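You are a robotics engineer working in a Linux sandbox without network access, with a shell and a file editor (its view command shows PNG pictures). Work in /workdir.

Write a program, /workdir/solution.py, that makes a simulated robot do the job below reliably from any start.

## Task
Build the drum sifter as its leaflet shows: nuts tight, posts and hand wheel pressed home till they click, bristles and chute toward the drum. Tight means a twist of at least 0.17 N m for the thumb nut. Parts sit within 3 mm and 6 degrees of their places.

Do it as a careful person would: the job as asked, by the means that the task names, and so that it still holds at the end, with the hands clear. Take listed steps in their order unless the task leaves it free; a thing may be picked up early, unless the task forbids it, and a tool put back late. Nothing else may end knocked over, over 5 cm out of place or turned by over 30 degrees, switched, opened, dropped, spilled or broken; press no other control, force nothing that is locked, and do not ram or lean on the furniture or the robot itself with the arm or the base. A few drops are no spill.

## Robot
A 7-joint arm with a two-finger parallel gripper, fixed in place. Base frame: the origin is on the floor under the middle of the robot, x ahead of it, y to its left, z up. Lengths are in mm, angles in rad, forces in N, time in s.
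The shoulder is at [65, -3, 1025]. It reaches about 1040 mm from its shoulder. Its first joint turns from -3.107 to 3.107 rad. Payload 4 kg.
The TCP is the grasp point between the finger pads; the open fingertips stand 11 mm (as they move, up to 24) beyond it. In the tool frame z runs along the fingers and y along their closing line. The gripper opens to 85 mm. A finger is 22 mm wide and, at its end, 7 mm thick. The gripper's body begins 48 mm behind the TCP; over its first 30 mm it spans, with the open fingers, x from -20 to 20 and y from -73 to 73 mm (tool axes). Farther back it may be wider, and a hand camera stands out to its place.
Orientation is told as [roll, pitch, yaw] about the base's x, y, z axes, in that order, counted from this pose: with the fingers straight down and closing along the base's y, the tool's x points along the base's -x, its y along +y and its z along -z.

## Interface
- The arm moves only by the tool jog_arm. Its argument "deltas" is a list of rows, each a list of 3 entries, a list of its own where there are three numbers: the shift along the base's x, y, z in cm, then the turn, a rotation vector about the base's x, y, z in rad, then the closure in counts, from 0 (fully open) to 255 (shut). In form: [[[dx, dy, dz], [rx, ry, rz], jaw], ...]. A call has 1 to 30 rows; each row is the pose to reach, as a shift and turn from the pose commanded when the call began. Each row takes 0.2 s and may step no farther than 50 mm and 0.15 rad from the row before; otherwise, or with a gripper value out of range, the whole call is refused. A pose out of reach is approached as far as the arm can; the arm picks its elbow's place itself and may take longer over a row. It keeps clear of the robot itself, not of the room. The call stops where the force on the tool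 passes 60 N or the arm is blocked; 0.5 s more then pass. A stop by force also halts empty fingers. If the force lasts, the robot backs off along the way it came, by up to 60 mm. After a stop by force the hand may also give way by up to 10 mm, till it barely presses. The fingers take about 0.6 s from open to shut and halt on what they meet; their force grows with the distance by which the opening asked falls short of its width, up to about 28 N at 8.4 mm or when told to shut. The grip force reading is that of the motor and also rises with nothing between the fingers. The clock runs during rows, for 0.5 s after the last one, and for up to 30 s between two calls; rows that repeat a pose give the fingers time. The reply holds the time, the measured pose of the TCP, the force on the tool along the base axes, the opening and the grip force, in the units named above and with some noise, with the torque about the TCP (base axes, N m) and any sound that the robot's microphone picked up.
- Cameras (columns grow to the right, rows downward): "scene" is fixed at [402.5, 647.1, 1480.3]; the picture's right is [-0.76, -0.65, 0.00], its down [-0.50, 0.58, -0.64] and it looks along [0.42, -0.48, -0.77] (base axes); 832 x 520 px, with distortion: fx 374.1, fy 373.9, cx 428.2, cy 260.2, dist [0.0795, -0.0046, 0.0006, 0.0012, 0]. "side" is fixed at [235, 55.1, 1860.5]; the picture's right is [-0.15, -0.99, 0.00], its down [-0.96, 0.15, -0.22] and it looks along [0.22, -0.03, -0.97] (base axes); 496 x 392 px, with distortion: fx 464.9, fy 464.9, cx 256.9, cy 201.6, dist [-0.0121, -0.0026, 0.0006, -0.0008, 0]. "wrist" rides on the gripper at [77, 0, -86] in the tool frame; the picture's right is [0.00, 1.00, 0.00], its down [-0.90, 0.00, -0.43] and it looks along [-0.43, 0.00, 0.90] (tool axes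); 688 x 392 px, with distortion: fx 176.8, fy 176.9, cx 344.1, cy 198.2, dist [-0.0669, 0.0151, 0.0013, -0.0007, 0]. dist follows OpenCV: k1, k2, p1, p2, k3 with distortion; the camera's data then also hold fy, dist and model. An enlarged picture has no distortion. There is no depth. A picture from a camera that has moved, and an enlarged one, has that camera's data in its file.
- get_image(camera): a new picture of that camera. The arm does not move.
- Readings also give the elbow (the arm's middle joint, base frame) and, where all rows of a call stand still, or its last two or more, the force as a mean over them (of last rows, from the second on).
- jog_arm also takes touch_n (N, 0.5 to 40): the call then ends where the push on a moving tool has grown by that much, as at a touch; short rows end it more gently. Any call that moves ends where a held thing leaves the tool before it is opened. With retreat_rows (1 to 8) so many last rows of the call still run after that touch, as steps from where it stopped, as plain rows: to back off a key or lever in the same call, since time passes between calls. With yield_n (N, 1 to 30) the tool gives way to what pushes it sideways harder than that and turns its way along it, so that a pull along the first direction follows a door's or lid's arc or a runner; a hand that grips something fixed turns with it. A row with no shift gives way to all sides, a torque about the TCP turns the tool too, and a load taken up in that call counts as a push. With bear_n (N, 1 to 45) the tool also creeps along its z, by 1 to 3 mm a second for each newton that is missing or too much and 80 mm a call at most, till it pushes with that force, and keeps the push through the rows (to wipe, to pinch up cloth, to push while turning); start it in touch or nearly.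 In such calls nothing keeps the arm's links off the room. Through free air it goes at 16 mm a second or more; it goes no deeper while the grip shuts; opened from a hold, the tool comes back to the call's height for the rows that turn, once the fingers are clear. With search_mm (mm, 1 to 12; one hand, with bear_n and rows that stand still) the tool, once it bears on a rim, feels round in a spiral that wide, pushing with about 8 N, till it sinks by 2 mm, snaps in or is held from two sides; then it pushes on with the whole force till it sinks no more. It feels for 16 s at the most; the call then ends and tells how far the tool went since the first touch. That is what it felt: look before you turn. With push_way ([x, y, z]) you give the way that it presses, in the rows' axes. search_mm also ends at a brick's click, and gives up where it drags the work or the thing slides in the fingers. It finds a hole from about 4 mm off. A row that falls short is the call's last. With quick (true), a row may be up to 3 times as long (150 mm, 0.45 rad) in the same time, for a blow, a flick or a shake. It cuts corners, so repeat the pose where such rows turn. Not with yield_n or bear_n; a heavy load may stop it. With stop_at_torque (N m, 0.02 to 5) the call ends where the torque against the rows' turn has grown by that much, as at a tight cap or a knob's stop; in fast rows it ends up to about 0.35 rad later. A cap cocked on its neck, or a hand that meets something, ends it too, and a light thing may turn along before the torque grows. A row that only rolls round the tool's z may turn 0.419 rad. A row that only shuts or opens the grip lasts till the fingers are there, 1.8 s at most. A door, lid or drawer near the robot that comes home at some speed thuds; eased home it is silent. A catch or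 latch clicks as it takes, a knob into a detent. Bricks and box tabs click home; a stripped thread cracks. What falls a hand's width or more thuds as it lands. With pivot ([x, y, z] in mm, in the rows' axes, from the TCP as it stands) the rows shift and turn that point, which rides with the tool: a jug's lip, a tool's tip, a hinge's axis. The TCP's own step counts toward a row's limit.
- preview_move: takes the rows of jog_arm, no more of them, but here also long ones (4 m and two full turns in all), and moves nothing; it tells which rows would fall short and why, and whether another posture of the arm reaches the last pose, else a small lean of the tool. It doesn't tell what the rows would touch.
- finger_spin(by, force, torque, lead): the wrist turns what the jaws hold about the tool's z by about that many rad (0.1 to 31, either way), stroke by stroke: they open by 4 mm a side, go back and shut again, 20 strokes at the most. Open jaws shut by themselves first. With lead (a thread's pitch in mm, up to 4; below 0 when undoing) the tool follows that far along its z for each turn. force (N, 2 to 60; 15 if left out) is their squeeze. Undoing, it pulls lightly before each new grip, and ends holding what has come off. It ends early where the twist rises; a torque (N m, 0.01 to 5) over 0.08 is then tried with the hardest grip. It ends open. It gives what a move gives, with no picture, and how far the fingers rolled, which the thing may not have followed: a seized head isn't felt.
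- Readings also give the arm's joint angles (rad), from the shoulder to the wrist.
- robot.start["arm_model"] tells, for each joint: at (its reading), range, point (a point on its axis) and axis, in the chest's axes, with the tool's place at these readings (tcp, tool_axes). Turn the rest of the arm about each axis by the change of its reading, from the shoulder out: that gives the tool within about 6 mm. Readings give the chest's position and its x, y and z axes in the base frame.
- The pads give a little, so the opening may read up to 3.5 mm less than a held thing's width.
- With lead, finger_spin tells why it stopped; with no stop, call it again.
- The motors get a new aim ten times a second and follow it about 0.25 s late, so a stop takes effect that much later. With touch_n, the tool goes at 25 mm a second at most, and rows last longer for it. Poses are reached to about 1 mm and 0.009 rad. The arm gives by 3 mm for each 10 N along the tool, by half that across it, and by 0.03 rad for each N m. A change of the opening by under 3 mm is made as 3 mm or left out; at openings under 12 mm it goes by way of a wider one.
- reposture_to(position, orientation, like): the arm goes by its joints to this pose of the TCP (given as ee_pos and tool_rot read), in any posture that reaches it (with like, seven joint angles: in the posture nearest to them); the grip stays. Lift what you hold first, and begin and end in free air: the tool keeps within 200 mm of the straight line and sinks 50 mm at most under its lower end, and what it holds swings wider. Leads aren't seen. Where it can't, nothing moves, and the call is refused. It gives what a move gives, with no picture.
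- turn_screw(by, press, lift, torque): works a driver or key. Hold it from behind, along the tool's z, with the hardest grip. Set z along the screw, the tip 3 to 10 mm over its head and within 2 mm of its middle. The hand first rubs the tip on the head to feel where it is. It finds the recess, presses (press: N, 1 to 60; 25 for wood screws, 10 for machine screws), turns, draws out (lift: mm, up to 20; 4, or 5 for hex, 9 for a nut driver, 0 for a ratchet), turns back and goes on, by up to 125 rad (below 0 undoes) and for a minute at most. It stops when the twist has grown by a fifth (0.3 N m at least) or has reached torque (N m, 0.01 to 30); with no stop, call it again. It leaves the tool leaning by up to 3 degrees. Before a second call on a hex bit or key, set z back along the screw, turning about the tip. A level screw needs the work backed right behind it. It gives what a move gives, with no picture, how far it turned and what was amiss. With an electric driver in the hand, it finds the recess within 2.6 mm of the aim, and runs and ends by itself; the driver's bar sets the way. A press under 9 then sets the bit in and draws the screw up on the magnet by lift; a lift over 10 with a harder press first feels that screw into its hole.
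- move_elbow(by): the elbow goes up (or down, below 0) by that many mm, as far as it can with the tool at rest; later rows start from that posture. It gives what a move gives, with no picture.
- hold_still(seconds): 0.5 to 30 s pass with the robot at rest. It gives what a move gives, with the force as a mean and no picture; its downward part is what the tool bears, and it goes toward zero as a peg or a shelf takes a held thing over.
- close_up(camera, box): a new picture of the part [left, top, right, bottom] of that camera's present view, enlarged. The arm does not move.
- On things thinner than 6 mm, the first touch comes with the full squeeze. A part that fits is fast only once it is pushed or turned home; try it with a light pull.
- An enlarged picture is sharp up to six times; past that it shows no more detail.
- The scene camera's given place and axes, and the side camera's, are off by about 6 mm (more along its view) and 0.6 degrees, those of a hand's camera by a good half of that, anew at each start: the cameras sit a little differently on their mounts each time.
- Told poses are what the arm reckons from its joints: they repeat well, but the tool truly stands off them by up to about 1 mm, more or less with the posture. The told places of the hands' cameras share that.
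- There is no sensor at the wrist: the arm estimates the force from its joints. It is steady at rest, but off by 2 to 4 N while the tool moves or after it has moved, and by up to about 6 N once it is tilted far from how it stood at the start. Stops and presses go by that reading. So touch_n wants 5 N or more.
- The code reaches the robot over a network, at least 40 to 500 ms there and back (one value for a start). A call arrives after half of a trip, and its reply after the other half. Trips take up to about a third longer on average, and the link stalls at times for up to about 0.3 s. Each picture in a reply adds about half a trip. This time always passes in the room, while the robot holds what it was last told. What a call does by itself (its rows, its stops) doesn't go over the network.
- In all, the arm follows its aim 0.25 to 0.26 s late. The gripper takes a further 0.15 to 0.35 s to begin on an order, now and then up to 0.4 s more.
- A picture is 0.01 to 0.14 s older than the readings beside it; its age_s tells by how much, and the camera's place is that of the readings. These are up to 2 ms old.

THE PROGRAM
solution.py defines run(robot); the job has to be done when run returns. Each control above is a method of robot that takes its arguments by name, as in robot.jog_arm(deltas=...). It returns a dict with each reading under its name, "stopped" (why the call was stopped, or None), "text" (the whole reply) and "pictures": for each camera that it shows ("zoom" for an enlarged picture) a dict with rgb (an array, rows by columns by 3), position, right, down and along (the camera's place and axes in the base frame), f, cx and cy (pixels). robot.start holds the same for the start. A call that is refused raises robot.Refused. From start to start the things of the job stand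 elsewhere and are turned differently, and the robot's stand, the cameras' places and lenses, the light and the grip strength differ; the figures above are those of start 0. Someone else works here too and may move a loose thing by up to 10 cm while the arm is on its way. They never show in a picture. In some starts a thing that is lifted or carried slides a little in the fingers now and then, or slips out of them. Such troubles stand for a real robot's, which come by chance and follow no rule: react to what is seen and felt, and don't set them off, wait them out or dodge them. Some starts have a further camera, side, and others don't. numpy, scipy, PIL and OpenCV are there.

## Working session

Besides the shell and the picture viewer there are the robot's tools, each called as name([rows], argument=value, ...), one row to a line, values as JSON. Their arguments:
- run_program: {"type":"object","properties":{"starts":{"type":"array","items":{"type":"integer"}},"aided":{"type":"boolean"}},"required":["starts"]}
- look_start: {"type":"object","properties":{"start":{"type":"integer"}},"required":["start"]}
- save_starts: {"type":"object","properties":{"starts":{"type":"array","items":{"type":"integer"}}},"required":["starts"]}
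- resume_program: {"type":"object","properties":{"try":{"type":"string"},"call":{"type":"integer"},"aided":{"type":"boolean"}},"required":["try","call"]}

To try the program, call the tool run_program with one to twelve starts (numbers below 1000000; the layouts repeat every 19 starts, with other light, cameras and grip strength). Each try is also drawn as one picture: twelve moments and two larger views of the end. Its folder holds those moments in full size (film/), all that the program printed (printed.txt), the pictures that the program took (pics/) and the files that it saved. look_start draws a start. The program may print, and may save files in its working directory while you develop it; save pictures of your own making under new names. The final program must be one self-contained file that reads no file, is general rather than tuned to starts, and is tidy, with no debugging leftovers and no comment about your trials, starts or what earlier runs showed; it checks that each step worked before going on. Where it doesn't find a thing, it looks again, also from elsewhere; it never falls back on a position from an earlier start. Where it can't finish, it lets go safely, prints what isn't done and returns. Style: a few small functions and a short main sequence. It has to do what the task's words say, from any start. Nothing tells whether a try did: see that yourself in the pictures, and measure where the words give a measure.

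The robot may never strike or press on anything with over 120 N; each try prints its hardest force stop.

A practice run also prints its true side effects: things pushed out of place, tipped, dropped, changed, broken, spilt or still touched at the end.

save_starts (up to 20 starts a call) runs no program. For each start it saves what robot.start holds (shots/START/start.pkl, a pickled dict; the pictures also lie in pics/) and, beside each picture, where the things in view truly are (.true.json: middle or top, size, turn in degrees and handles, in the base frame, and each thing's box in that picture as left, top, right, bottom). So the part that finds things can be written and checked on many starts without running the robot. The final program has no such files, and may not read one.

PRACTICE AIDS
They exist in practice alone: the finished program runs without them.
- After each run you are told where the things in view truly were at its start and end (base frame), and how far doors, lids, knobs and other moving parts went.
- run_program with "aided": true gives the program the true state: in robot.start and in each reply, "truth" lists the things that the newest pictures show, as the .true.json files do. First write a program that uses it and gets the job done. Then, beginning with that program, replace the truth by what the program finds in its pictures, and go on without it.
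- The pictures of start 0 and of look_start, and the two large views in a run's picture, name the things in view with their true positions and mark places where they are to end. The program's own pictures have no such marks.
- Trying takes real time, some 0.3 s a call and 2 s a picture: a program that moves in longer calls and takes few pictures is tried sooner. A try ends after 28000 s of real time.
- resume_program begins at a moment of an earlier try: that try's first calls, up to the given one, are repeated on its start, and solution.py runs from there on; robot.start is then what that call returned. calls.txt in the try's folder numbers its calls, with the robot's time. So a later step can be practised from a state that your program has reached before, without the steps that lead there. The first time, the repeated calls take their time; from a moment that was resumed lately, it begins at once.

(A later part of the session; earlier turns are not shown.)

resume_program(try="runs/008_start0", call=17)

```text
start 0: the program ran to its end; ended at 605 s after 142 calls; force stops 0; side effects: none; picture: runs/010_start0/film.png
truly, at the start (base frame, mm): long catch pan middle [416.0, 143.0, 755.0], turned -88.0 degrees; short catch pan middle [380.0, -1.0, 755.0], turned 108.0 degrees; drum stand middle [605.0, 405.0, 799.0], turned -90.0 degrees; axle keeper middle [724.0, 336.0, 746.0], turned 101.0 degrees; drum stand middle [605.0, 355.0, 799.0], turned -90.0 degrees; axle keeper middle [506.0, 329.0, 755.0], turned -12.0 degrees; mesh drum middle [376.0, -233.0, 802.0], turned 176.0 degrees; drum brush middle [552.0, -206.0, 758.0], turned -90.0 degrees; feed hopper middle [405.0, 331.0, 784.0], turned -8.0 degrees; thumb nut middle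 [430.0, 452.0, 747.0], turned -25.0 degrees; thumb nut middle [509.0, 398.0, 756.0], turned -110.0 degrees; thumb nut middle [730.0, 419.0, 747.0], turned 61.0 degrees; thumb nut middle [767.0, 241.0, 747.0], turned 94.0 degrees; hand wheel middle [563.0, -371.0, 752.0], turned -48.0 degrees; metal post middle [658.0, -155.0, 824.0], turned -90.0 degrees; metal post middle [658.0, -205.0, 824.0], turned -90.0 degrees
truly, at the end (base frame, mm): long catch pan middle [574.0, 82.0, 773.0], turned -90.0 degrees; short catch pan middle [380.0, -1.0, 755.0], turned 108.0 degrees; drum stand middle [574.0, -75.0, 808.0], turned -90.0 degrees; axle keeper middle [574.0, -75.0, 864.0], turned -90.0 degrees; drum stand middle [575.0, 166.0, 808.0], turned -90.0 degrees; axle keeper middle [575.0, 165.0, 864.0], turned -90.0 degrees; mesh drum middle [574.0, 33.0, 852.0], turned -180.0 degrees; drum brush middle [552.0, -206.0, 758.0], turned -90.0 degrees; feed hopper middle [405.0, 331.0, 784.0], turned -8.0 degrees; thumb nut middle [548.0, -75.0, 877.0], turned 14.0 degrees; thumb nut middle [548.0, 165.0, 877.0], turned 135.0 degrees; thumb nut middle [730.0, 419.0, 747.0], turned 61.0 degrees; thumb nut middle [767.0, 241.0, 747.0], turned 94.0 degrees; hand wheel middle [563.0, -371.0, 752.0], turned -48.0 degrees; metal post middle [658.0, -155.0, 824.0], turned -90.0 degrees; metal post middle [658.0, -205.0, 824.0], turned -90.0 degrees
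65]']
lift [508.3, 399.4, 808.4] [0.004, -0.002, -1.572] F [2.7, -1.0, -0.9] M [0.26, 0.38, 0.08] w 21.1 28.1 []
  fine [([-0.3, -0.5, -1.3], 0.0089)] [-0.3 -0.1  0. ] 0.008
  target [547.7 166.4 910.6]
down [548.4, 166.6, 913.0] [0.007, 0.004, 3.136] F [1.1, -1.2, 0.9] M [0.0, 0.09, 0.0] w 21.1 27.7 ["stopped in row 4: the force on the tool changed by as much as was asked; the commanded pose now lies on the row's line, as far along as the tool got"]
down [548.6, 165.6, 906.6] [0.003, 0.0, 3.136] F [2.1, -1.8, 1.6] M [0.0, -0.04, 0.06] w 21.1 28.2 ["stopped in row 2: the force on the tool changed by as much as was asked; the commanded pose now lies on the row's line, as far along as the tool got"]
spin [547.9, 165.9, 902.4] [0.004, 0.002, -0.004] F [2.3, -1.0, 0.0] M [0.2, 0.32, 0.01] w 32.3 0.0 ['mean force: [1.35, -1.13, -0.02]', 'fingers rolled: 15.708', 'strokes: 6']
spin [546.4, 165.9, 897.5] [0.005, -0.01, -0.009] F [0.4, -1.5, -0.7] M [0.42, -0.03, 0.1] w 33.3 0.0 ['mean force: [1.07, -1.9, -1.33]', 'fingers rolled: 15.708', 'strokes: 6']
spin [547.6, 165.7, 895.6] [-0.007, 0.001, 2.766] F [1.3, -1.6, 0.2] M [0.25, 0.28, -0.06] w 32.3 0.2 ['mean force: [1.16, -1.66, 0.19]', 'fingers rolled: 6.51', 'strokes: 5', 'stopped: the twist at the wrist rose to the torque asked for']
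closed [430.4, 453.0, 769.5] [-0.002, 0.002, -1.571] F [1.5, -0.4, -0.1] M [0.32, -0.01, -0.06] w 21.6 27.3 ['mean force: [1.44, -0.38, -0.13]']
lift [429.6, 453.8, 798.6] [0.005, -0.003, -1.571] F [1.1, -0.7, -1.3] M [0.31, 0.05, 0.02] w 21.6 27.8 []
  fine [([0.4, 0.2, -0.3], 0.0086)] [-0.5 -0.   0.9] 0.0071
  target [546.1 -74.  912. ]
down [546.2, -73.9, 911.3] [0.004, 0.001, -3.142] F [1.5, -1.2, -0.1] M [0.09, 0.17, 0.25] w 21.6 28.0 ["stopped in row 4: the force on the tool changed by as much as was asked; the commanded pose now lies on the row's line, as far along as the tool got"]
spin [547.9, -74.2, 906.1] [-0.014, -0.007, -0.537] F [0.8, -0.8, -0.6] M [0.21, -0.06, 0.03] w 32.3 0.1 ['mean force: [0.86, -0.72, -1.09]', 'fingers rolled: 16.232', 'strokes: 6']
spin [548.6, -73.5, 901.1] [-0.023, 0.005, -0.555] F [0.8, 0.0, 0.1] M [0.17, 0.06, -0.14] w 32.3 0.1 ['mean force: [0.18, -0.45, -0.85]', 'fingers rolled: 15.708', 'strokes: 6']
spin [547.9, -73.6, 898.7] [0.014, 0.01, 2.222] F [1.9, -0.6, -0.7] M [-0.06, 0.21, 0.1] w 32.3 0.1 ['mean force: [1.88, -0.55, -0.72]', 'fingers rolled: 9.652', 'strokes: 6', 'stopped: the twist at the wrist rose to the torque asked for']
```

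```bash
cd /workdir; sed "s/the force on the tool changed by as much as was asked; the commanded pose now lies on the row's line, as far along as the tool got/TOUCH/; s/M \[[^]]*\]//" runs/010*/printed.txt | grep -v '^lift' | cut -c1-330
```

```text
closed [604.7, 356.2, 841.5] [-0.002, 0.002, -3.138] F [2.0, -1.2, -0.2]  w 17.9 28.0 ['mean force: [1.84, -0.92, -0.25]']
  fine [([0.5, 0.6, 0.1], 0.0048)] [-0.2  0.2  0.1] 0.004
  target [574.4 165.9 850.5]
down [574.9, 166.3, 882.5] [-0.006, -0.002, -3.14] F [0.1, -0.3, 0.2]  w 0.0 21.2 ["stopped in row 23: TOUCH"]
down [574.8, 166.3, 882.5] [-0.006, -0.002, -3.14] F [0.9, -0.7, -0.6]  w 0.0 21.4 ["stopped in row 3: TOUCH"]
down [574.7, 166.3, 882.5] [-0.006, -0.002, -3.14] F [1.0, -0.9, -0.4]  w 0.0 21.5 ["stopped in row 3: TOUCH"]
down [574.7, 166.3, 882.5] [-0.006, -0.002, -3.14] F [1.2, -0.7, -0.5]  w 0.0 20.9 ["stopped in row 3: TOUCH"]
open [574.6, 166.3, 882.5] [0.0, 0.003, -3.14] F [1.3, -0.6, -1.2]  w 36.0 0.0 ['mean force: [1.25, -0.72, -0.94]']
bad q [ 0.64  1.16  0.    0.   -0.    1.98 -0.64]
closed [604.7, 405.9, 842.0] [-0.003, -0.003, 3.141] F [3.0, -1.6, 0.2]  w 17.9 27.9 ['mean force: [2.9, -1.41, 0.09]']
  fine [([0.2, 0.7, -1.7], 0.0043)] [-0.1 -0.5  0.8] 0.0043
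  target [573.5 -74.4 851. ]
down [573.6, -74.8, 966.2] [0.0, -0.002, 3.14] F [1.4, -0.2, 0.9]  w 17.9 28.2 ["stopped in row 7: TOUCH"]
down [573.7, -74.8, 966.2] [0.0, -0.002, 3.14] F [1.4, -0.1, 1.0]  w 17.9 28.0 ["stopped in row 3: TOUCH"]
down [573.7, -75.0, 966.2] [0.0, -0.002, 3.14] F [1.5, 0.3, 0.6]  w 17.9 27.8 ["stopped in row 3: TOUCH"]
down [573.7, -75.0, 966.2] [0.0, -0.002, 3.14] F [0.9, 0.3, 1.0]  w 17.9 27.7 ["stopped in row 3: TOUCH"]
open [573.6, -75.1, 966.2] [-0.002, -0.002, 3.14] F [0.9, 0.2, 0.4]  w 36.5 0.0 ['mean force: [0.95, 0.22, 0.45]']
closed [370.1, -312.2, 814.7] [0.002, 0.101, -1.641] F [1.4, -0.1, 0.5]  w 7.7 27.6 ['mean force: [1.22, 0.03, 0.34]']
  fine [([-1.1, -0.7, -0.8], 0.0041)] [0.9 0.1 0.8] 0.0073
  target [573.8 -46.2 863.7]
down [573.6, -46.1, 865.6] [0.009, 0.112, -1.576] F [2.1, -1.2, -2.1]  w 7.7 27.9 ["stopped in row 7: TOUCH"]
down [574.0, -46.2, 865.5] [0.003, 0.103, -1.571] F [2.9, -1.4, -1.3]  w 7.7 27.6 ["stopped in row 1: TOUCH"]
down [574.6, -45.9, 865.5] [0.005, 0.101, -1.573] F [1.9, -1.8, 6.1]  w 7.7 28.5 []
down [574.4, -45.9, 865.8] [0.008, 0.101, -1.571] F [2.1, -1.5, -1.4]  w 7.7 27.7 ["stopped in row 1: TOUCH"]
open [574.6, -45.9, 865.9] [0.003, 0.094, -1.573] F [1.6, -1.7, 0.2]  w 28.0 0.0 ['mean force: [1.71, -1.6, -0.12]']
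closed [506.3, 330.8, 775.2] [-0.005, 0.002, -1.78] F [0.7, -0.9, 1.6]  w 17.9 28.2 ['mean force: [0.5, -0.81, 1.54]']
  fine [([-0.0, -0.8, -0.5], 0.0029)] [0.8 0.1 1.1] 0.005
  target [574.7 165.8 884.2]
down [574.8, 165.7, 894.4] [-0.007, 0.002, 3.136] F [1.2, 0.7, 1.3]  w 17.9 27.8 ["stopped in row 8: TOUCH"]
down [574.8, 165.6, 894.4] [-0.007, 0.002, 3.136] F [1.5, -0.3, 0.8]  w 17.9 27.7 ["stopped in row 3: TOUCH"]
down [574.7, 165.8, 894.5] [-0.007, 0.002, 3.136] F [1.5, -1.1, -0.4]  w 17.9 27.7 ["stopped in row 3: TOUCH"]
down [574.5, 165.8, 893.6] [0.0, 0.007, 3.136] F [0.5, -0.7, -0.5]  w 17.9 27.4 ["stopped in row 3: TOUCH"]
open [574.5, 165.8, 893.9] [0.0, 0.007, 3.136] F [0.6, -0.8, -0.3]  w 36.0 0.1 ['mean force: [0.59, -0.7, -0.34]']
closed [718.5, 337.1, 768.2] [-0.005, -0.349, 0.192] F [0.2, 0.2, 1.9]  w 17.9 27.9 ['mean force: [0.29, -0.48, 1.15]']
  fine [([0.0, -0.3, -1.0], 0.002)] [ 0.2 -0.3  1. ] 0.0029
  target [579.1 -74.2 886.2]
down [579.5, -74.1, 898.3] [-0.006, -0.34, 3.138] F [3.3, 0.0, -0.1]  w 17.9 27.9 ["stopped in row 7: TOUCH"]
down [579.9, -74.1, 897.8] [-0.005, -0.354, 3.138] F [2.0, -0.5, -0.6]  w 17.9 27.6 ["stopped in row 3: TOUCH"]
down [579.9, -74.1, 897.8] [-0.006, -0.353, 3.138] F [2.0, -0.5, -0.2]  w 17.9 27.6 ["stopped in row 3: TOUCH"]
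down [579.9, -74.1, 897.8] [-0.006, -0.353, 3.138] F [2.8, -0.6, -1.1]  w 17.9 27.9 ["stopped in row 3: TOUCH"]
open [579.9, -74.1, 897.8] [-0.006, -0.353, 3.138] F [2.4, -0.5, -1.6]  w 36.0 0.0 ['mean force: [2.5, -0.55, -1.51]']
closed [508.6, 399.6, 777.1] [0.002, -0.002, -1.572] F [1.8, -0.6, 0.6]  w 21.1 28.2 ['mean force: [1.69, -0.63, 0.65]']
  fine [([-0.3, -0.5, -1.3], 0.0089)] [-0.3 -0.1  0. ] 0.008
  target [547.7 166.4 910.6]
down [548.4, 166.6, 913.0] [0.007, 0.004, 3.136] F [1.1, -1.2, 0.9]  w 21.1 27.7 ["stopped in row 4: TOUCH"]
down [548.6, 165.6, 906.6] [0.003, 0.0, 3.136] F [2.1, -1.8, 1.6]  w 21.1 28.2 ["stopped in row 2: TOUCH"]
spin [547.9, 165.9, 902.4] [0.004, 0.002, -0.004] F [2.3, -1.0, 0.0]  w 32.3 0.0 ['mean force: [1.35, -1.13, -0.02]', 'fingers rolled: 15.708', 'strokes: 6']
spin [546.4, 165.9, 897.5] [0.005, -0.01, -0.009] F [0.4, -1.5, -0.7]  w 33.3 0.0 ['mean force: [1.07, -1.9, -1.33]', 'fingers rolled: 15.708', 'strokes: 6']
spin [547.6, 165.7, 895.6] [-0.007, 0.001, 2.766] F [1.3, -1.6, 0.2]  w 32.3 0.2 ['mean force: [1.16, -1.66, 0.19]', 'fingers rolled: 6.51', 'strokes: 5', 'stopped: the twist at the wrist rose to the torque asked for']
closed [430.4, 453.0, 769.5] [-0.002, 0.002, -1.571] F [1.5, -0.4, -0.1]  w 21.6 27.3 ['mean force: [1.44, -0.38, -0.13]']
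  fine [([0.4, 0.2, -0.3], 0.0086)] [-0.5 -0.   0.9] 0.0071
  target [546.1 -74.  912. ]
down [546.2, -73.9, 911.3] [0.004, 0.001, -3.142] F [1.5, -1.2, -0.1]  w 21.6 28.0 ["stopped in row 4: TOUCH"]
spin [547.9, -74.2, 906.1] [-0.014, -0.007, -0.537] F [0.8, -0.8, -0.6]  w 32.3 0.1 ['mean force: [0.86, -0.72, -1.09]', 'fingers rolled: 16.232', 'strokes: 6']
spin [548.6, -73.5, 901.1] [-0.023, 0.005, -0.555] F [0.8, 0.0, 0.1]  w 32.3 0.1 ['mean force: [0.18, -0.45, -0.85]', 'fingers rolled: 15.708', 'strokes: 6']
spin [547.9, -73.6, 898.7] [0.014, 0.01, 2.222] F [1.9, -0.6, -0.7]  w 32.3 0.1 ['mean force: [1.88, -0.55, -0.72]', 'fingers rolled: 9.652', 'strokes: 6', 'stopped: the twist at the wrist rose to the torque asked for']
```

```bash
cd /workdir; ls -la . dev src runs pics | head -120; cat dev/base.py
```

```text
.:
total 44
drwxr-xr-x  8 agent agent 4096 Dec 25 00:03 .
drwxr-xr-x 22 root  root  4096 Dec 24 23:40 ..
drwxr-xr-x  2 agent agent 4096 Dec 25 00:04 dev
drwxr-xr-x  2 agent agent 4096 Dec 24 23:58 pics
drwxr-xr-x 11 agent agent 4096 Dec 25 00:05 runs
drwxr-xr-x 21 agent agent 4096 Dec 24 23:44 shots
-rw-r--r--  1 agent agent 7751 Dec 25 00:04 solution.py
drwxr-xr-x  2 agent agent 4096 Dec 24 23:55 src
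drwxr-xr-x  3 agent agent 4096 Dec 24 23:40 start0
-rw-r--r--  1 agent agent  615 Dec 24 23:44 tt.py

dev:
total 60
drwxr-xr-x 2 agent agent 4096 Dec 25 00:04 .
drwxr-xr-x 8 agent agent 4096 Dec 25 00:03 ..
-rw-r--r-- 1 agent agent 4146 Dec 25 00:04 base.py
-rw-r--r-- 1 agent agent  176 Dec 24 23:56 cal0.npy
-rw-r--r-- 1 agent agent 8143 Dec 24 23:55 eng.py
-rw-r--r-- 1 agent agent 2457 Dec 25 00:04 exp.py
-rw-r--r-- 1 agent agent  954 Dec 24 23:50 kin.py
-rw-r--r-- 1 agent agent 1294 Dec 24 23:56 m1.py
-rw-r--r-- 1 agent agent 2745 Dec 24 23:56 m2.py
-rw-r--r-- 1 agent agent 1210 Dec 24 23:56 m3.py
-rw-r--r-- 1 agent agent  687 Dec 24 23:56 mh.py
-rw-r--r-- 1 agent agent  774 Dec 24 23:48 mont.py
-rw-r--r-- 1 agent agent 1521 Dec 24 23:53 ortho.py

pics:
total 15828
drwxr-xr-x 2 agent agent    4096 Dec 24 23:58 .
drwxr-xr-x 8 agent agent    4096 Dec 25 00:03 ..
-rw-r--r-- 1 agent agent 1834069 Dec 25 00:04 a.png
-rw-r--r-- 1 agent agent 2745563 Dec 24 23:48 b.png
-rw-r--r-- 1 agent agent 3847495 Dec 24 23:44 m0.png
-rw-r--r-- 1 agent agent 3476645 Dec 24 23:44 m12.png
-rw-r--r-- 1 agent agent  706011 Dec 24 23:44 m18.png
-rw-r--r-- 1 agent agent 3578501 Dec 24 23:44 m6.png

runs:
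total 44
drwxr-xr-x 11 agent agent 4096 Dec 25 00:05 .
drwxr-xr-x  8 agent agent 4096 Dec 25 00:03 ..
drwxr-xr-x  4 agent agent 4096 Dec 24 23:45 002_start0
drwxr-xr-x  4 agent agent 4096 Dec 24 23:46 003_start0
drwxr-xr-x  4 agent agent 4096 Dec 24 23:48 004_start0
drwxr-xr-x  4 agent agent 4096 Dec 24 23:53 005_start0
drwxr-xr-x  4 agent agent 4096 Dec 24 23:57 006_start4
drwxr-xr-x  4 agent agent 4096 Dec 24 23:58 007_start16
drwxr-xr-x  4 agent agent 4096 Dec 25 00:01 008_start0
drwxr-xr-x  4 agent agent 4096 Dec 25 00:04 009_start0
drwxr-xr-x  4 agent agent 4096 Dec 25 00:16 010_start0

src:
total 8
drwxr-xr-x 2 agent agent 4096 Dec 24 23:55 .
drwxr-xr-x 8 agent agent 4096 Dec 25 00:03 ..
import numpy as np, cv2, pickle, time
from scipy.spatial.transform import Rotation as Rot
def rx(a): c,s=np.cos(a),np.sin(a); return np.array([[1,0,0],[0,c,-s],[0,s,c]])
def ry(a): c,s=np.cos(a),np.sin(a); return np.array([[c,0,s],[0,1,0],[-s,0,c]])
def rz(a): c,s=np.cos(a),np.sin(a); return np.array([[c,-s,0],[s,c,0],[0,0,1]])
R0=np.diag([-1.,1,-1])
def rpy2R(r): return Rot.from_euler('xyz',r).as_matrix()@R0
def yawR(y,pitch=0,roll=0): return rpy2R([roll,pitch,y])
SH=np.array([60,0,1025.]); L1,L2,L3=420.8,314.4,309.5
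def fk(q):
    A=rz(q[0])@ry(q[1]); B=A@rz(-q[2])@ry(q[3]); C=B@rz(-q[4])@ry(q[5])@rz(np.pi-q[6])
    return SH+A[:,2]*L1+B[:,2]*L2+C[:,2]*L3, C
def ik(p,R):
    W=p-L3*R[:,2]-SH; d=np.linalg.norm(W)
    q4=np.arccos(np.clip((d*d-L1*L1-L2*L2)/(2*L1*L2),-1,1)); q1=np.arctan2(W[1],W[0])
    q2=np.arctan2(np.hypot(W[0],W[1]),W[2])-np.arctan2(L2*np.sin(q4),L1+L2*np.cos(q4))
    M=(rz(q1)@ry(q2+q4)).T@R@rz(np.pi)
    return np.array([q1,q2,0,q4,-np.arctan2(M[1,2],M[0,2]),np.arccos(np.clip(M[2,2],-1,1)),-np.arctan2(M[2,1],-M[2,0])])
def okq(q): return .25<q[3]<2.45 and .25<q[5]<1.98 and abs(q[6])<2.9 and abs(q[4])<2.9
class Arm:
    def __init__(s,robot):
        s.r=robot; s.jaw=0; s.take(robot.start if "ee_pos" in robot.start else robot.hold_still(seconds=.5))
    def take(s,r):
        s.last=r; s.p=np.array(r['ee_pos'],float); s.R=rpy2R(r['tool_rot']); s.q=np.array(r['joint angles'])
        pass
        return r
    def path(s,poses,jaw=None,**kw):
        jaw=s.jaw if jaw is None else jaw; s.jaw=jaw
        while poses:
            ch,poses=poses[:30],poses[30:]
            r=s.take(s.r.jog_arm(deltas=[[((p-s.p)/10).tolist(),Rot.from_matrix(R@s.R.T).as_rotvec().tolist(),int(jaw)] for p,R in ch],**kw))
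            if r['stopped']: break
        return r
    def go(s,p,R=None,jaw=None,step=45,**kw):
        p=np.array(p,float); R=s.R if R is None else R
        rv=Rot.from_matrix(R@s.R.T).as_rotvec()
        n=int(max(1,np.ceil(np.linalg.norm(p-s.p)/step),np.ceil(np.linalg.norm(rv)/.13)))
        return s.path([(s.p+(p-s.p)*k/n,Rot.from_rotvec(rv*k/n).as_matrix()@s.R) for k in range(1,n+1)],jaw,**kw)
    def travel(s,p,R,zs=960,jaw=None):
        p=np.array(p,float)
        if np.linalg.norm(p[:2]-s.p[:2])<50 : zs=0
        if s.p[2]<zs: s.go([s.p[0],s.p[1],zs])
        pb=np.array([p[0],p[1],max(p[2],zs)])
        qa,qb=ik(s.p,s.R),ik(pb,R)
        if not okq(qb): print('bad q',qb.round(2))
        if abs(qa[6]-s.q[6])>3.2: qa[6]+=2*np.pi*np.sign(s.q[6]-qa[6])
        for n in range(1,200):
            P=[(s.p+(pb-s.p)*t,fk(qa+(qb-qa)*t)[1]) for t in np.linspace(0,1,n+1)]
            if np.linalg.norm(pb-s.p)/n<44 and max(Rot.from_matrix(a[1]@b[1].T).magnitude() for a,b in zip(P,P[1:]))<.13: break
        s.path(P[1:],jaw)
        if np.linalg.norm(p-s.p)>3: s.go(p,R)
        return s.last
    def save(s,name,rep,key):
        p=rep['pictures'][key]
        cv2.imwrite(name+'.png',p['rgb'][:,:,::-1]); d=dict(pic=p,p=s.p,R=s.R,q=s.q,w=s.last['gripper_width'])
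        pickle.dump(d,open(name+'.pkl','wb'))
    def pic(s,name,cam='wrist'):
        rep=s.r.get_image(camera=cam); s.save(name,rep,cam); return rep
    def zoom(s,name,box,cam='wrist'):
        rep=s.r.close_up(camera=cam,box=box); s.save(name,rep,'zoom'); return rep
CP=np.array([77,0,-86.]); CR=np.array([[0,1,0],[-.9027,0,-.4303],[-.4303,0,.9027]])
def box_at(a,X,rad):
    c=CR@(a.R.T@(np.array(X,float)-a.p)-CP)
    x,y=c[:2]/c[2]; r2=x*x+y*y; k=1-.0669*r2+.0151*r2*r2
    u,v=344+176.8*x*k,198+176.8*y*k
    h=max(33,rad*176.8/c[2]); w=h*688/392
    h=min(h,196); w=min(w,344)
    u=np.clip(u,w,688-w); v=np.clip(v,h,392-h)
    return [int(u-w),int(v-h),int(u+w),int(v+h)]
def look(a,name,X,rad,dist,yaw=0,elev=0,off=.2,zmin=915):
    R=yawR(yaw,-(elev+off-.445))
    d=rz(yaw)@np.array([np.sin(elev),0,-np.cos(elev)])
    p=np.array(X,float)-d*dist-R@CP
    if p[2]<zmin: print('low',name,p); p-=d*(zmin-p[2])/np.cos(elev)
    if not okq(ik(p,R)): print('skip',name,ik(p,R).round(2)); return
    a.travel(p,R); print(name,(a.p-p).round(1),a.q.round(2),ik(p,R).round(2))
    return a.zoom(name,box_at(a,X,rad))
```

```bash
cd /workdir; cat dev/exp.py; cat dev/eng.py; cat tt.py
```

```text
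def pose(R=np.eye(3), p=(0,0,0)):
    T=np.eye(4); T[:3,:3]=R; T[:3,3]=p; return T
def shift(x=0,y=0,z=0): return pose(p=(x,y,z))
def turn(x=0,y=0,z=0): return pose(Rot.from_rotvec([x,y,z]).as_matrix())
inv=np.linalg.inv; D=np.pi/180; pi=np.pi
def cnt(w): return int(np.clip(255*(1-w/85.3),0,255))
def tip(w): return 11+np.sqrt(57.15**2-(w/2-4.9)**2)-43.6
def G(p,yaw,depth,w,tilt=0,roll=0): return shift(*p)@turn(z=yaw)@turn(x=roll)@turn(y=tilt)@pose(R0)@shift(z=depth-tip(w))
def say(tag,r):
    ex=[l for l in r['text'].split('\n') if not l.startswith(('time_s','ee_pos','tool_rot','force:','moment:','gripper_width','grip_force','joint','elbow','chest'))]
    print(tag,r['ee_pos'],r['tool_rot'],'F',r['force'],'M',r['moment'],'w',r['gripper_width'],r['grip_force'],ex)
def goT(a,T,**k): return a.go(T[:3,3],T[:3,:3],**k)
def trav(a,T,**k): return a.travel(T[:3,3],T[:3,:3],**k)
def fine(a,T,n=2):
    e=[]
    for k in range(n):
        e.append(((a.p-T[:3,3]).round(1).tolist(),round(Rot.from_matrix(a.R@T[:3,:3].T).magnitude(),4))); goT(a,T)
    print('  fine',e,(a.p-T[:3,3]).round(1),round(Rot.from_matrix(a.R@T[:3,:3].T).magnitude(),4))
def jaw(a,w): return a.path([(a.p,a.R)],jaw=cnt(w))
def pick(a,T,w,up=50):
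    trav(a,shift(z=up)@T,jaw=cnt(w),zs=1010); goT(a,shift(z=10)@T,step=15); goT(a,T); say('closed',jaw(a,0)); g=pose(a.R,a.p)
    say('lift',goT(a,shift(z=30)@T,step=8)); return g
def place(a,T,w,name,up=30,over=3,touch=8):
    trav(a,shift(z=up+30)@T,zs=1010); goT(a,shift(z=up)@T,step=10); fine(a,shift(z=up)@T)
    a.zoom(name,[194,130,494,301]); print('  target',T[:3,3].round(1))
    say('down',goT(a,shift(z=-over)@T,step=5,touch_n=touch)); say('open',jaw(a,w)); a.go(a.p+[0,0,50],step=12); a.zoom(name+'b',[194,130,494,301])
B=shift(574.06,46.34,740)@turn(z=-90.22*D); H=18
def xfer(a,P,Q,g,w,name,**k):
    t=pick(a,P@g,w); place(a,Q@inv(P)@t,w,name,**k)
def P(x,y,z,yaw): return shift(x,y,z)@turn(z=yaw*D)
def press(a,T,w,name,up=30,over=3,bear=8,rel=True):
    trav(a,shift(z=up+30)@T,zs=1010); goT(a,shift(z=up)@T,step=10); fine(a,shift(z=up)@T,1)
    a.zoom(name,[194,130,494,301]); print('  target',T[:3,3].round(1))
    for k in range(4):
        r=goT(a,shift(z=-over)@T,step=5,touch_n=bear); say('down',r)
        if a.p[2]<T[2,3]+1.5: break
    if rel: say('open',jaw(a,w)); a.go(a.p+[0,0,50],step=12); a.zoom(name+'b',[194,130,494,301])
def xf(a,P,Q,g,w,name,**k):
    t=pick(a,P@g,w); press(a,Q@inv(P)@t,w,name,**k)
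import numpy as np, cv2, pickle, glob
from scipy.spatial.transform import Rotation
def pose(R=np.eye(3), p=(0,0,0)):
    T=np.eye(4); T[:3,:3]=R; T[:3,3]=p; return T
def shift(x=0,y=0,z=0): return pose(p=(x,y,z))
def turn(x=0,y=0,z=0): return pose(Rotation.from_rotvec([x,y,z]).as_matrix())
def nudge(v): return pose(Rotation.from_rotvec(v[3:6]).as_matrix(), v[:3])
inv=np.linalg.inv
def apply(T,X): return np.asarray(X)@T[:3,:3].T+T[:3,3]
def unit(v): return v/(np.linalg.norm(v,axis=-1,keepdims=True)+1e-12)
def lathe(profile,T=np.eye(4),n=24):
    a=np.arange(n)*2*np.pi/n
    return apply(T,[np.c_[r*np.cos(a),r*np.sin(a),np.full(n,z)] for r,z in profile])
def tub(profile,T=np.eye(4)):
    """rows: half length, half width, corner radius, z"""
    steps=5 if any(r for _,_,r,_ in profile) else 1
    rings=[]
    for hx,hy,r,z in profile:
        rings.append([(sx*(hx-r)+r*np.cos(a),sy*(hy-r)+r*np.sin(a),z) for k,(sx,sy) in enumerate([(1,1),(-1,1),(-1,-1),(1,-1)]) for a in (k+np.linspace(0,1,steps))*np.pi/2])
    return apply(T,rings)
def block(x0,x1,y0,y1,z0,z1):
    hx,hy=(x1-x0)/2,(y1-y0)/2
    return tub([(0,0,0,z0),(hx,hy,0,z0),(hx,hy,0,z1),(0,0,0,z1)],shift(x0+hx,y0+hy))
def hole(x,y,z,r): return lathe([(r+.1,z),(r,z),(r,z-.3)],shift(x,y),20)
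class Shape:
    def __init__(s,lofts,plain=(),step=2.5):
        quads=[];E=[]
        for k,L in enumerate(list(lofts)+list(plain)):
            M=np.roll(L,-1,1); Q=np.stack([L[:-1],M[:-1],M[1:],L[1:]],2)
            N=unit(np.cross(Q[:,:,2]-Q[:,:,0],Q[:,:,3]-Q[:,:,1])); quads.append(Q.reshape(-1,4,3))
            if k<len(lofts):
                E.append(np.stack([L[1:-1],M[1:-1],N[:-1],N[1:]],2).reshape(-1,4,3))
                E.append(np.stack([L[:-1],L[1:],np.roll(N,1,1),N],2).reshape(-1,4,3))
        s.quads=np.concatenate(quads)
        E=np.concatenate(E); ln=np.linalg.norm(E[:,1]-E[:,0],axis=1); c=(E[:,2]*E[:,3]).sum(1)
        keep=(ln>.5)&(c<.9999); E,ln,c=E[keep],ln[keep],c[keep]
        cnt=np.ceil(ln/step).astype(int); i=np.repeat(np.arange(len(E)),cnt); t=np.concatenate([(np.arange(n)+.5)/n for n in cnt])
        s.X=E[i,0]+t[:,None]*(E[i,1]-E[i,0]); s.T=unit(E[i,1]-E[i,0]); s.N=E[i,2:]; s.sharp=c[i]<.8; s.ei=np.flatnonzero(keep)[i]; s.et=t
def hidden(P,quads,margin=.8):
    N=unit(np.cross(quads[:,2]-quads[:,0],quads[:,3]-quads[:,1])); d=(N*quads[:,0]).sum(1)
    f=d<0; quads,N,d=quads[f].astype('f4'),N[f].astype('f4'),d[f].astype('f4'); P=P.T.astype('f4')
    cover=N@P<d[:,None]-margin
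    for k in range(4): cover&=np.cross(quads[:,k],quads[:,(k+1)%4])@P<=0
    return cover.any(0)
class View:
    def __init__(s,pic):
        s.rgb=pic['rgb']; s.f=pic['f']; s.c=np.array([pic['cx'],pic['cy']])
        s.told=pose(Rotation.from_matrix(np.array([pic['right'],pic['down'],pic['along']]).T).as_matrix(),pic['position']); s.cam=s.told
        s.img=cv2.GaussianBlur(np.log(s.rgb.astype('f4')+20),(0,0),.6)
    def px(s,P): return P[...,:2]/np.maximum(P[...,2:],1)*s.f+s.c
    def inside(s,uv,m=2): return (uv>m).all(-1)&(uv<np.array(s.rgb.shape[1::-1])-1-m).all(-1)
def visible(sh,v,M,occ=None):
    eye=inv(M)[:3,3]; face=np.einsum('nkj,nj->nk',sh.N,unit(eye-sh.X))>0
    ok=np.where(sh.sharp,face.any(1),face[:,0]!=face[:,1])
    P=apply(M,sh.X); ok&=v.inside(v.px(P))&(P[:,2]>20)
    i=np.flatnonzero(ok); Q=apply(M,sh.quads)
    if occ is not None: Q=np.concatenate([Q,apply(inv(v.cam),occ)])
    return i[~hidden(P[i],Q)]
def peaks(v,uv,n,L):
    s=np.arange(-L-2,L+3.); t=n[:,::-1]*[1,-1]
    pts=(uv[:,None,None]+s[:,None,None]*n[:,None,None]+np.array([-1.2,0,1.2])[:,None]*t[:,None,None]).astype('f4').reshape(len(uv),-1,2)
    I=cv2.remap(v.img,pts,None,cv2.INTER_LINEAR,borderMode=cv2.BORDER_REPLICATE).reshape(len(uv),len(s),3,-1).mean(2)
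    g=np.linalg.norm(I[:,2:]-I[:,:-2],axis=2); a,b,c=g[:,:-2],g[:,1:-1],g[:,2:]
    off=s[2:-2]+np.clip(.5*(a-c)/np.minimum(a-2*b+c,-1e-6),-.5,.5)
    return off,np.where((b>a)&(b>=c),b*b/(b*b+.15**2),0)
def fit(items,where,sig,reach=(12,5,2.5),occ=None):
    """items: (shape, view); where(x)-> list of model->camera"""
    x=np.zeros(len(sig)); sig=np.array(sig,float)
    for L in reach:
        D=[]
        for (sh,v),M in zip(items,where(x)):
            i=visible(sh,v,M,occ); X=sh.X[i]
            if not len(i): D.append(None); continue
            uv=v.px(apply(M,X)); n=unit(v.px(apply(M,X+.1*sh.T[i]))-uv)[:,::-1]*[1,-1]
            D.append((v,X,uv,n,*peaks(v,uv,n,int(L)+1)))
        def res(x): return np.concatenate([((d[0].px(apply(M,d[1]))-d[2])*d[3]).sum(1) for d,M in zip(D,where(x)) if d])
        off=np.concatenate([d[4] for d in D if d]); g=np.concatenate([d[5] for d in D if d])
        r=res(x); J=np.array([(res(x+e*1e-3)-r)/1e-3 for e in np.diag(sig)]).T
        for s in np.geomspace(L/2,max(L/6,.7),8):
            e=off-res(x)[:,None]; w=g*np.exp(-.5*(e/s)**2); tot=w.sum(1); w/=tot[:,None]+.15
            W=w.sum(1); A=(J.T*W)@J/(s*s*8)+np.eye(len(x))
            x=x+sig*np.linalg.solve(A,J.T@(w*e).sum(1)/(s*s*8)-x/sig)
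    return x,np.minimum(tot,1).mean()
def load(n,run='005'):
    d=pickle.load(open(glob.glob(f'/workdir/runs/{run}*/{n}.pkl')[0],'rb')); v=View(d['pic']); v.d=d; return v
def draw(v,pairs,k=1,col=(0,255,255)):
    im=cv2.resize(v.rgb[:,:,::-1],None,fx=k,fy=k,interpolation=cv2.INTER_CUBIC)
    for sh,T in pairs:
        M=inv(v.cam)@T; i=visible(sh,v,M)
        for u in (v.px(apply(M,sh.X[i]))+.5)*k-.5: cv2.circle(im,tuple(np.round(u*16).astype(int)),int(8*k**.5),col,-1,cv2.LINE_AA,4)
    return im
def sheet(ims,cols,f='a'):
    ims=list(ims); h=max(i.shape[0] for i in ims); w=max(i.shape[1] for i in ims)
    ims=[cv2.copyMakeBorder(i,0,h-i.shape[0],0,w-i.shape[1],0) for i in ims]
    while len(ims)%cols: ims.append(ims[0]*0)
    cv2.imwrite(f'/workdir/pics/{f}.png',np.vstack([np.hstack(ims[i:i+cols]) for i in range(0,len(ims),cols)]))
def edges_of(lofts):
    E=[]
    for L in lofts:
        M=np.roll(L,-1,1)
        E.append(np.stack([L[1:-1],M[1:-1]],2).reshape(-1,2,3)); E.append(np.stack([L[:-1],L[1:]],2).reshape(-1,2,3))
    return np.concatenate(E)
def fitdims(build,P,views,T0,tsig,cal=None,reach=(8,5,3,2,2),calsig=1e-6,pervsig=(.3,.001),plain=None):
    names=list(P); p=np.array([P[k][0] for k in names],float); n=len(p); nv=len(views)
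    sig=np.r_[[P[k][1] for k in names],tsig,np.array([3,3,3,.01,.01,.01])*calsig,np.tile([pervsig[0]]*3+[pervsig[1]]*3,nv)]
    x0=np.r_[p,np.zeros(6),np.zeros(6) if cal is None else cal,np.zeros(6*nv)]; x=x0.copy()
    def cams(x): return [v.told@nudge(x[n+6:n+12])@nudge(x[n+12+6*k:]) for k,v in enumerate(views)]
    def B(x): return build(**dict(zip(names,x[:n])))
    for L in reach:
        sh=Shape(B(x),plain or (),step=1.5); E=edges_of(B(x)); D=[]
        for v,C in zip(views,cams(x)):
            M=inv(C)@T0@nudge(x[n:]); i=visible(sh,v,M); X=sh.X[i]
            uv=v.px(apply(M,X)); nn=unit(v.px(apply(M,X+.1*sh.T[i]))-uv)[:,::-1]*[1,-1]
            D.append((v,sh.ei[i],sh.et[i],uv,nn,*peaks(v,uv,nn,int(L)+1)))
        cache={}
        def res(x):
            k=x[:n].tobytes()
            if k not in cache: cache[k]=edges_of(B(x))
            E=cache[k]
            return np.concatenate([((d[0].px(apply(inv(C)@T0@nudge(x[n:]),E[d[1],0]+d[2][:,None]*(E[d[1],1]-E[d[1],0])))-d[3])*d[4]).sum(1) for d,C in zip(D,cams(x))])
        off=np.concatenate([d[5] for d in D]); g=np.concatenate([d[6] for d in D])
        r=res(x); J=np.array([(res(x+e*1e-3)-r)/1e-3 for e in np.diag(sig)]).T
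        for s in np.geomspace(L/2,max(L/6,.6),10):
            e=off-res(x)[:,None]; w=g*np.exp(-.5*(e/s)**2); tot=w.sum(1); w/=tot[:,None]+.15
            W=w.sum(1); A=(J.T*W)@J/(s*s*8)+np.eye(len(x))
            x=x+sig*np.linalg.solve(A,J.T@(w*e).sum(1)/(s*s*8)-(x-x0)/sig)
    sd=np.sqrt(np.diag(inv(A)))*sig
    print(' '.join(f'{k}={a:.2f}({b:.2f})' for k,a,b in zip(names,x,sd)))
    T=T0@nudge(x[n:]); print('   pos',T[:3,3].round(2),'rpy',Rotation.from_matrix(T[:3,:3]).as_euler('xyz',degrees=True).round(2),'score',np.minimum(tot,1).mean().round(2))
    for v,C in zip(views,cams(x)): v.cam=C
    return Shape(B(x),plain or ()),T,x[n+6:n+12],x[n+12:].reshape(-1,6)
import json,pickle,glob,numpy as np
R={}
for s in range(19):
    d=pickle.load(open(f'shots/{s}/start.pkl','rb'))
    print(s,d['ee_pos'],[ (c,p['position'].round().tolist()) for c,p in d['pictures'].items() if c!='wrist'])
    T={}
    for f in glob.glob(f'shots/{s}/pics/*.true.json'):
        for t in json.load(open(f))['things']:
            T[(t['name'],tuple(t['centre']))]=t
    for k in sorted(T):
        R.setdefault(k[0],{}).setdefault(s,[]).append(T[k])
for n in R:
    print(n)
    for s in R[n]:
        print('  ',s,' | '.join('%d %d %d y%d t%d'%(*t['centre'],t['yaw'],t['tilt']) for t in R[n][s]))
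```

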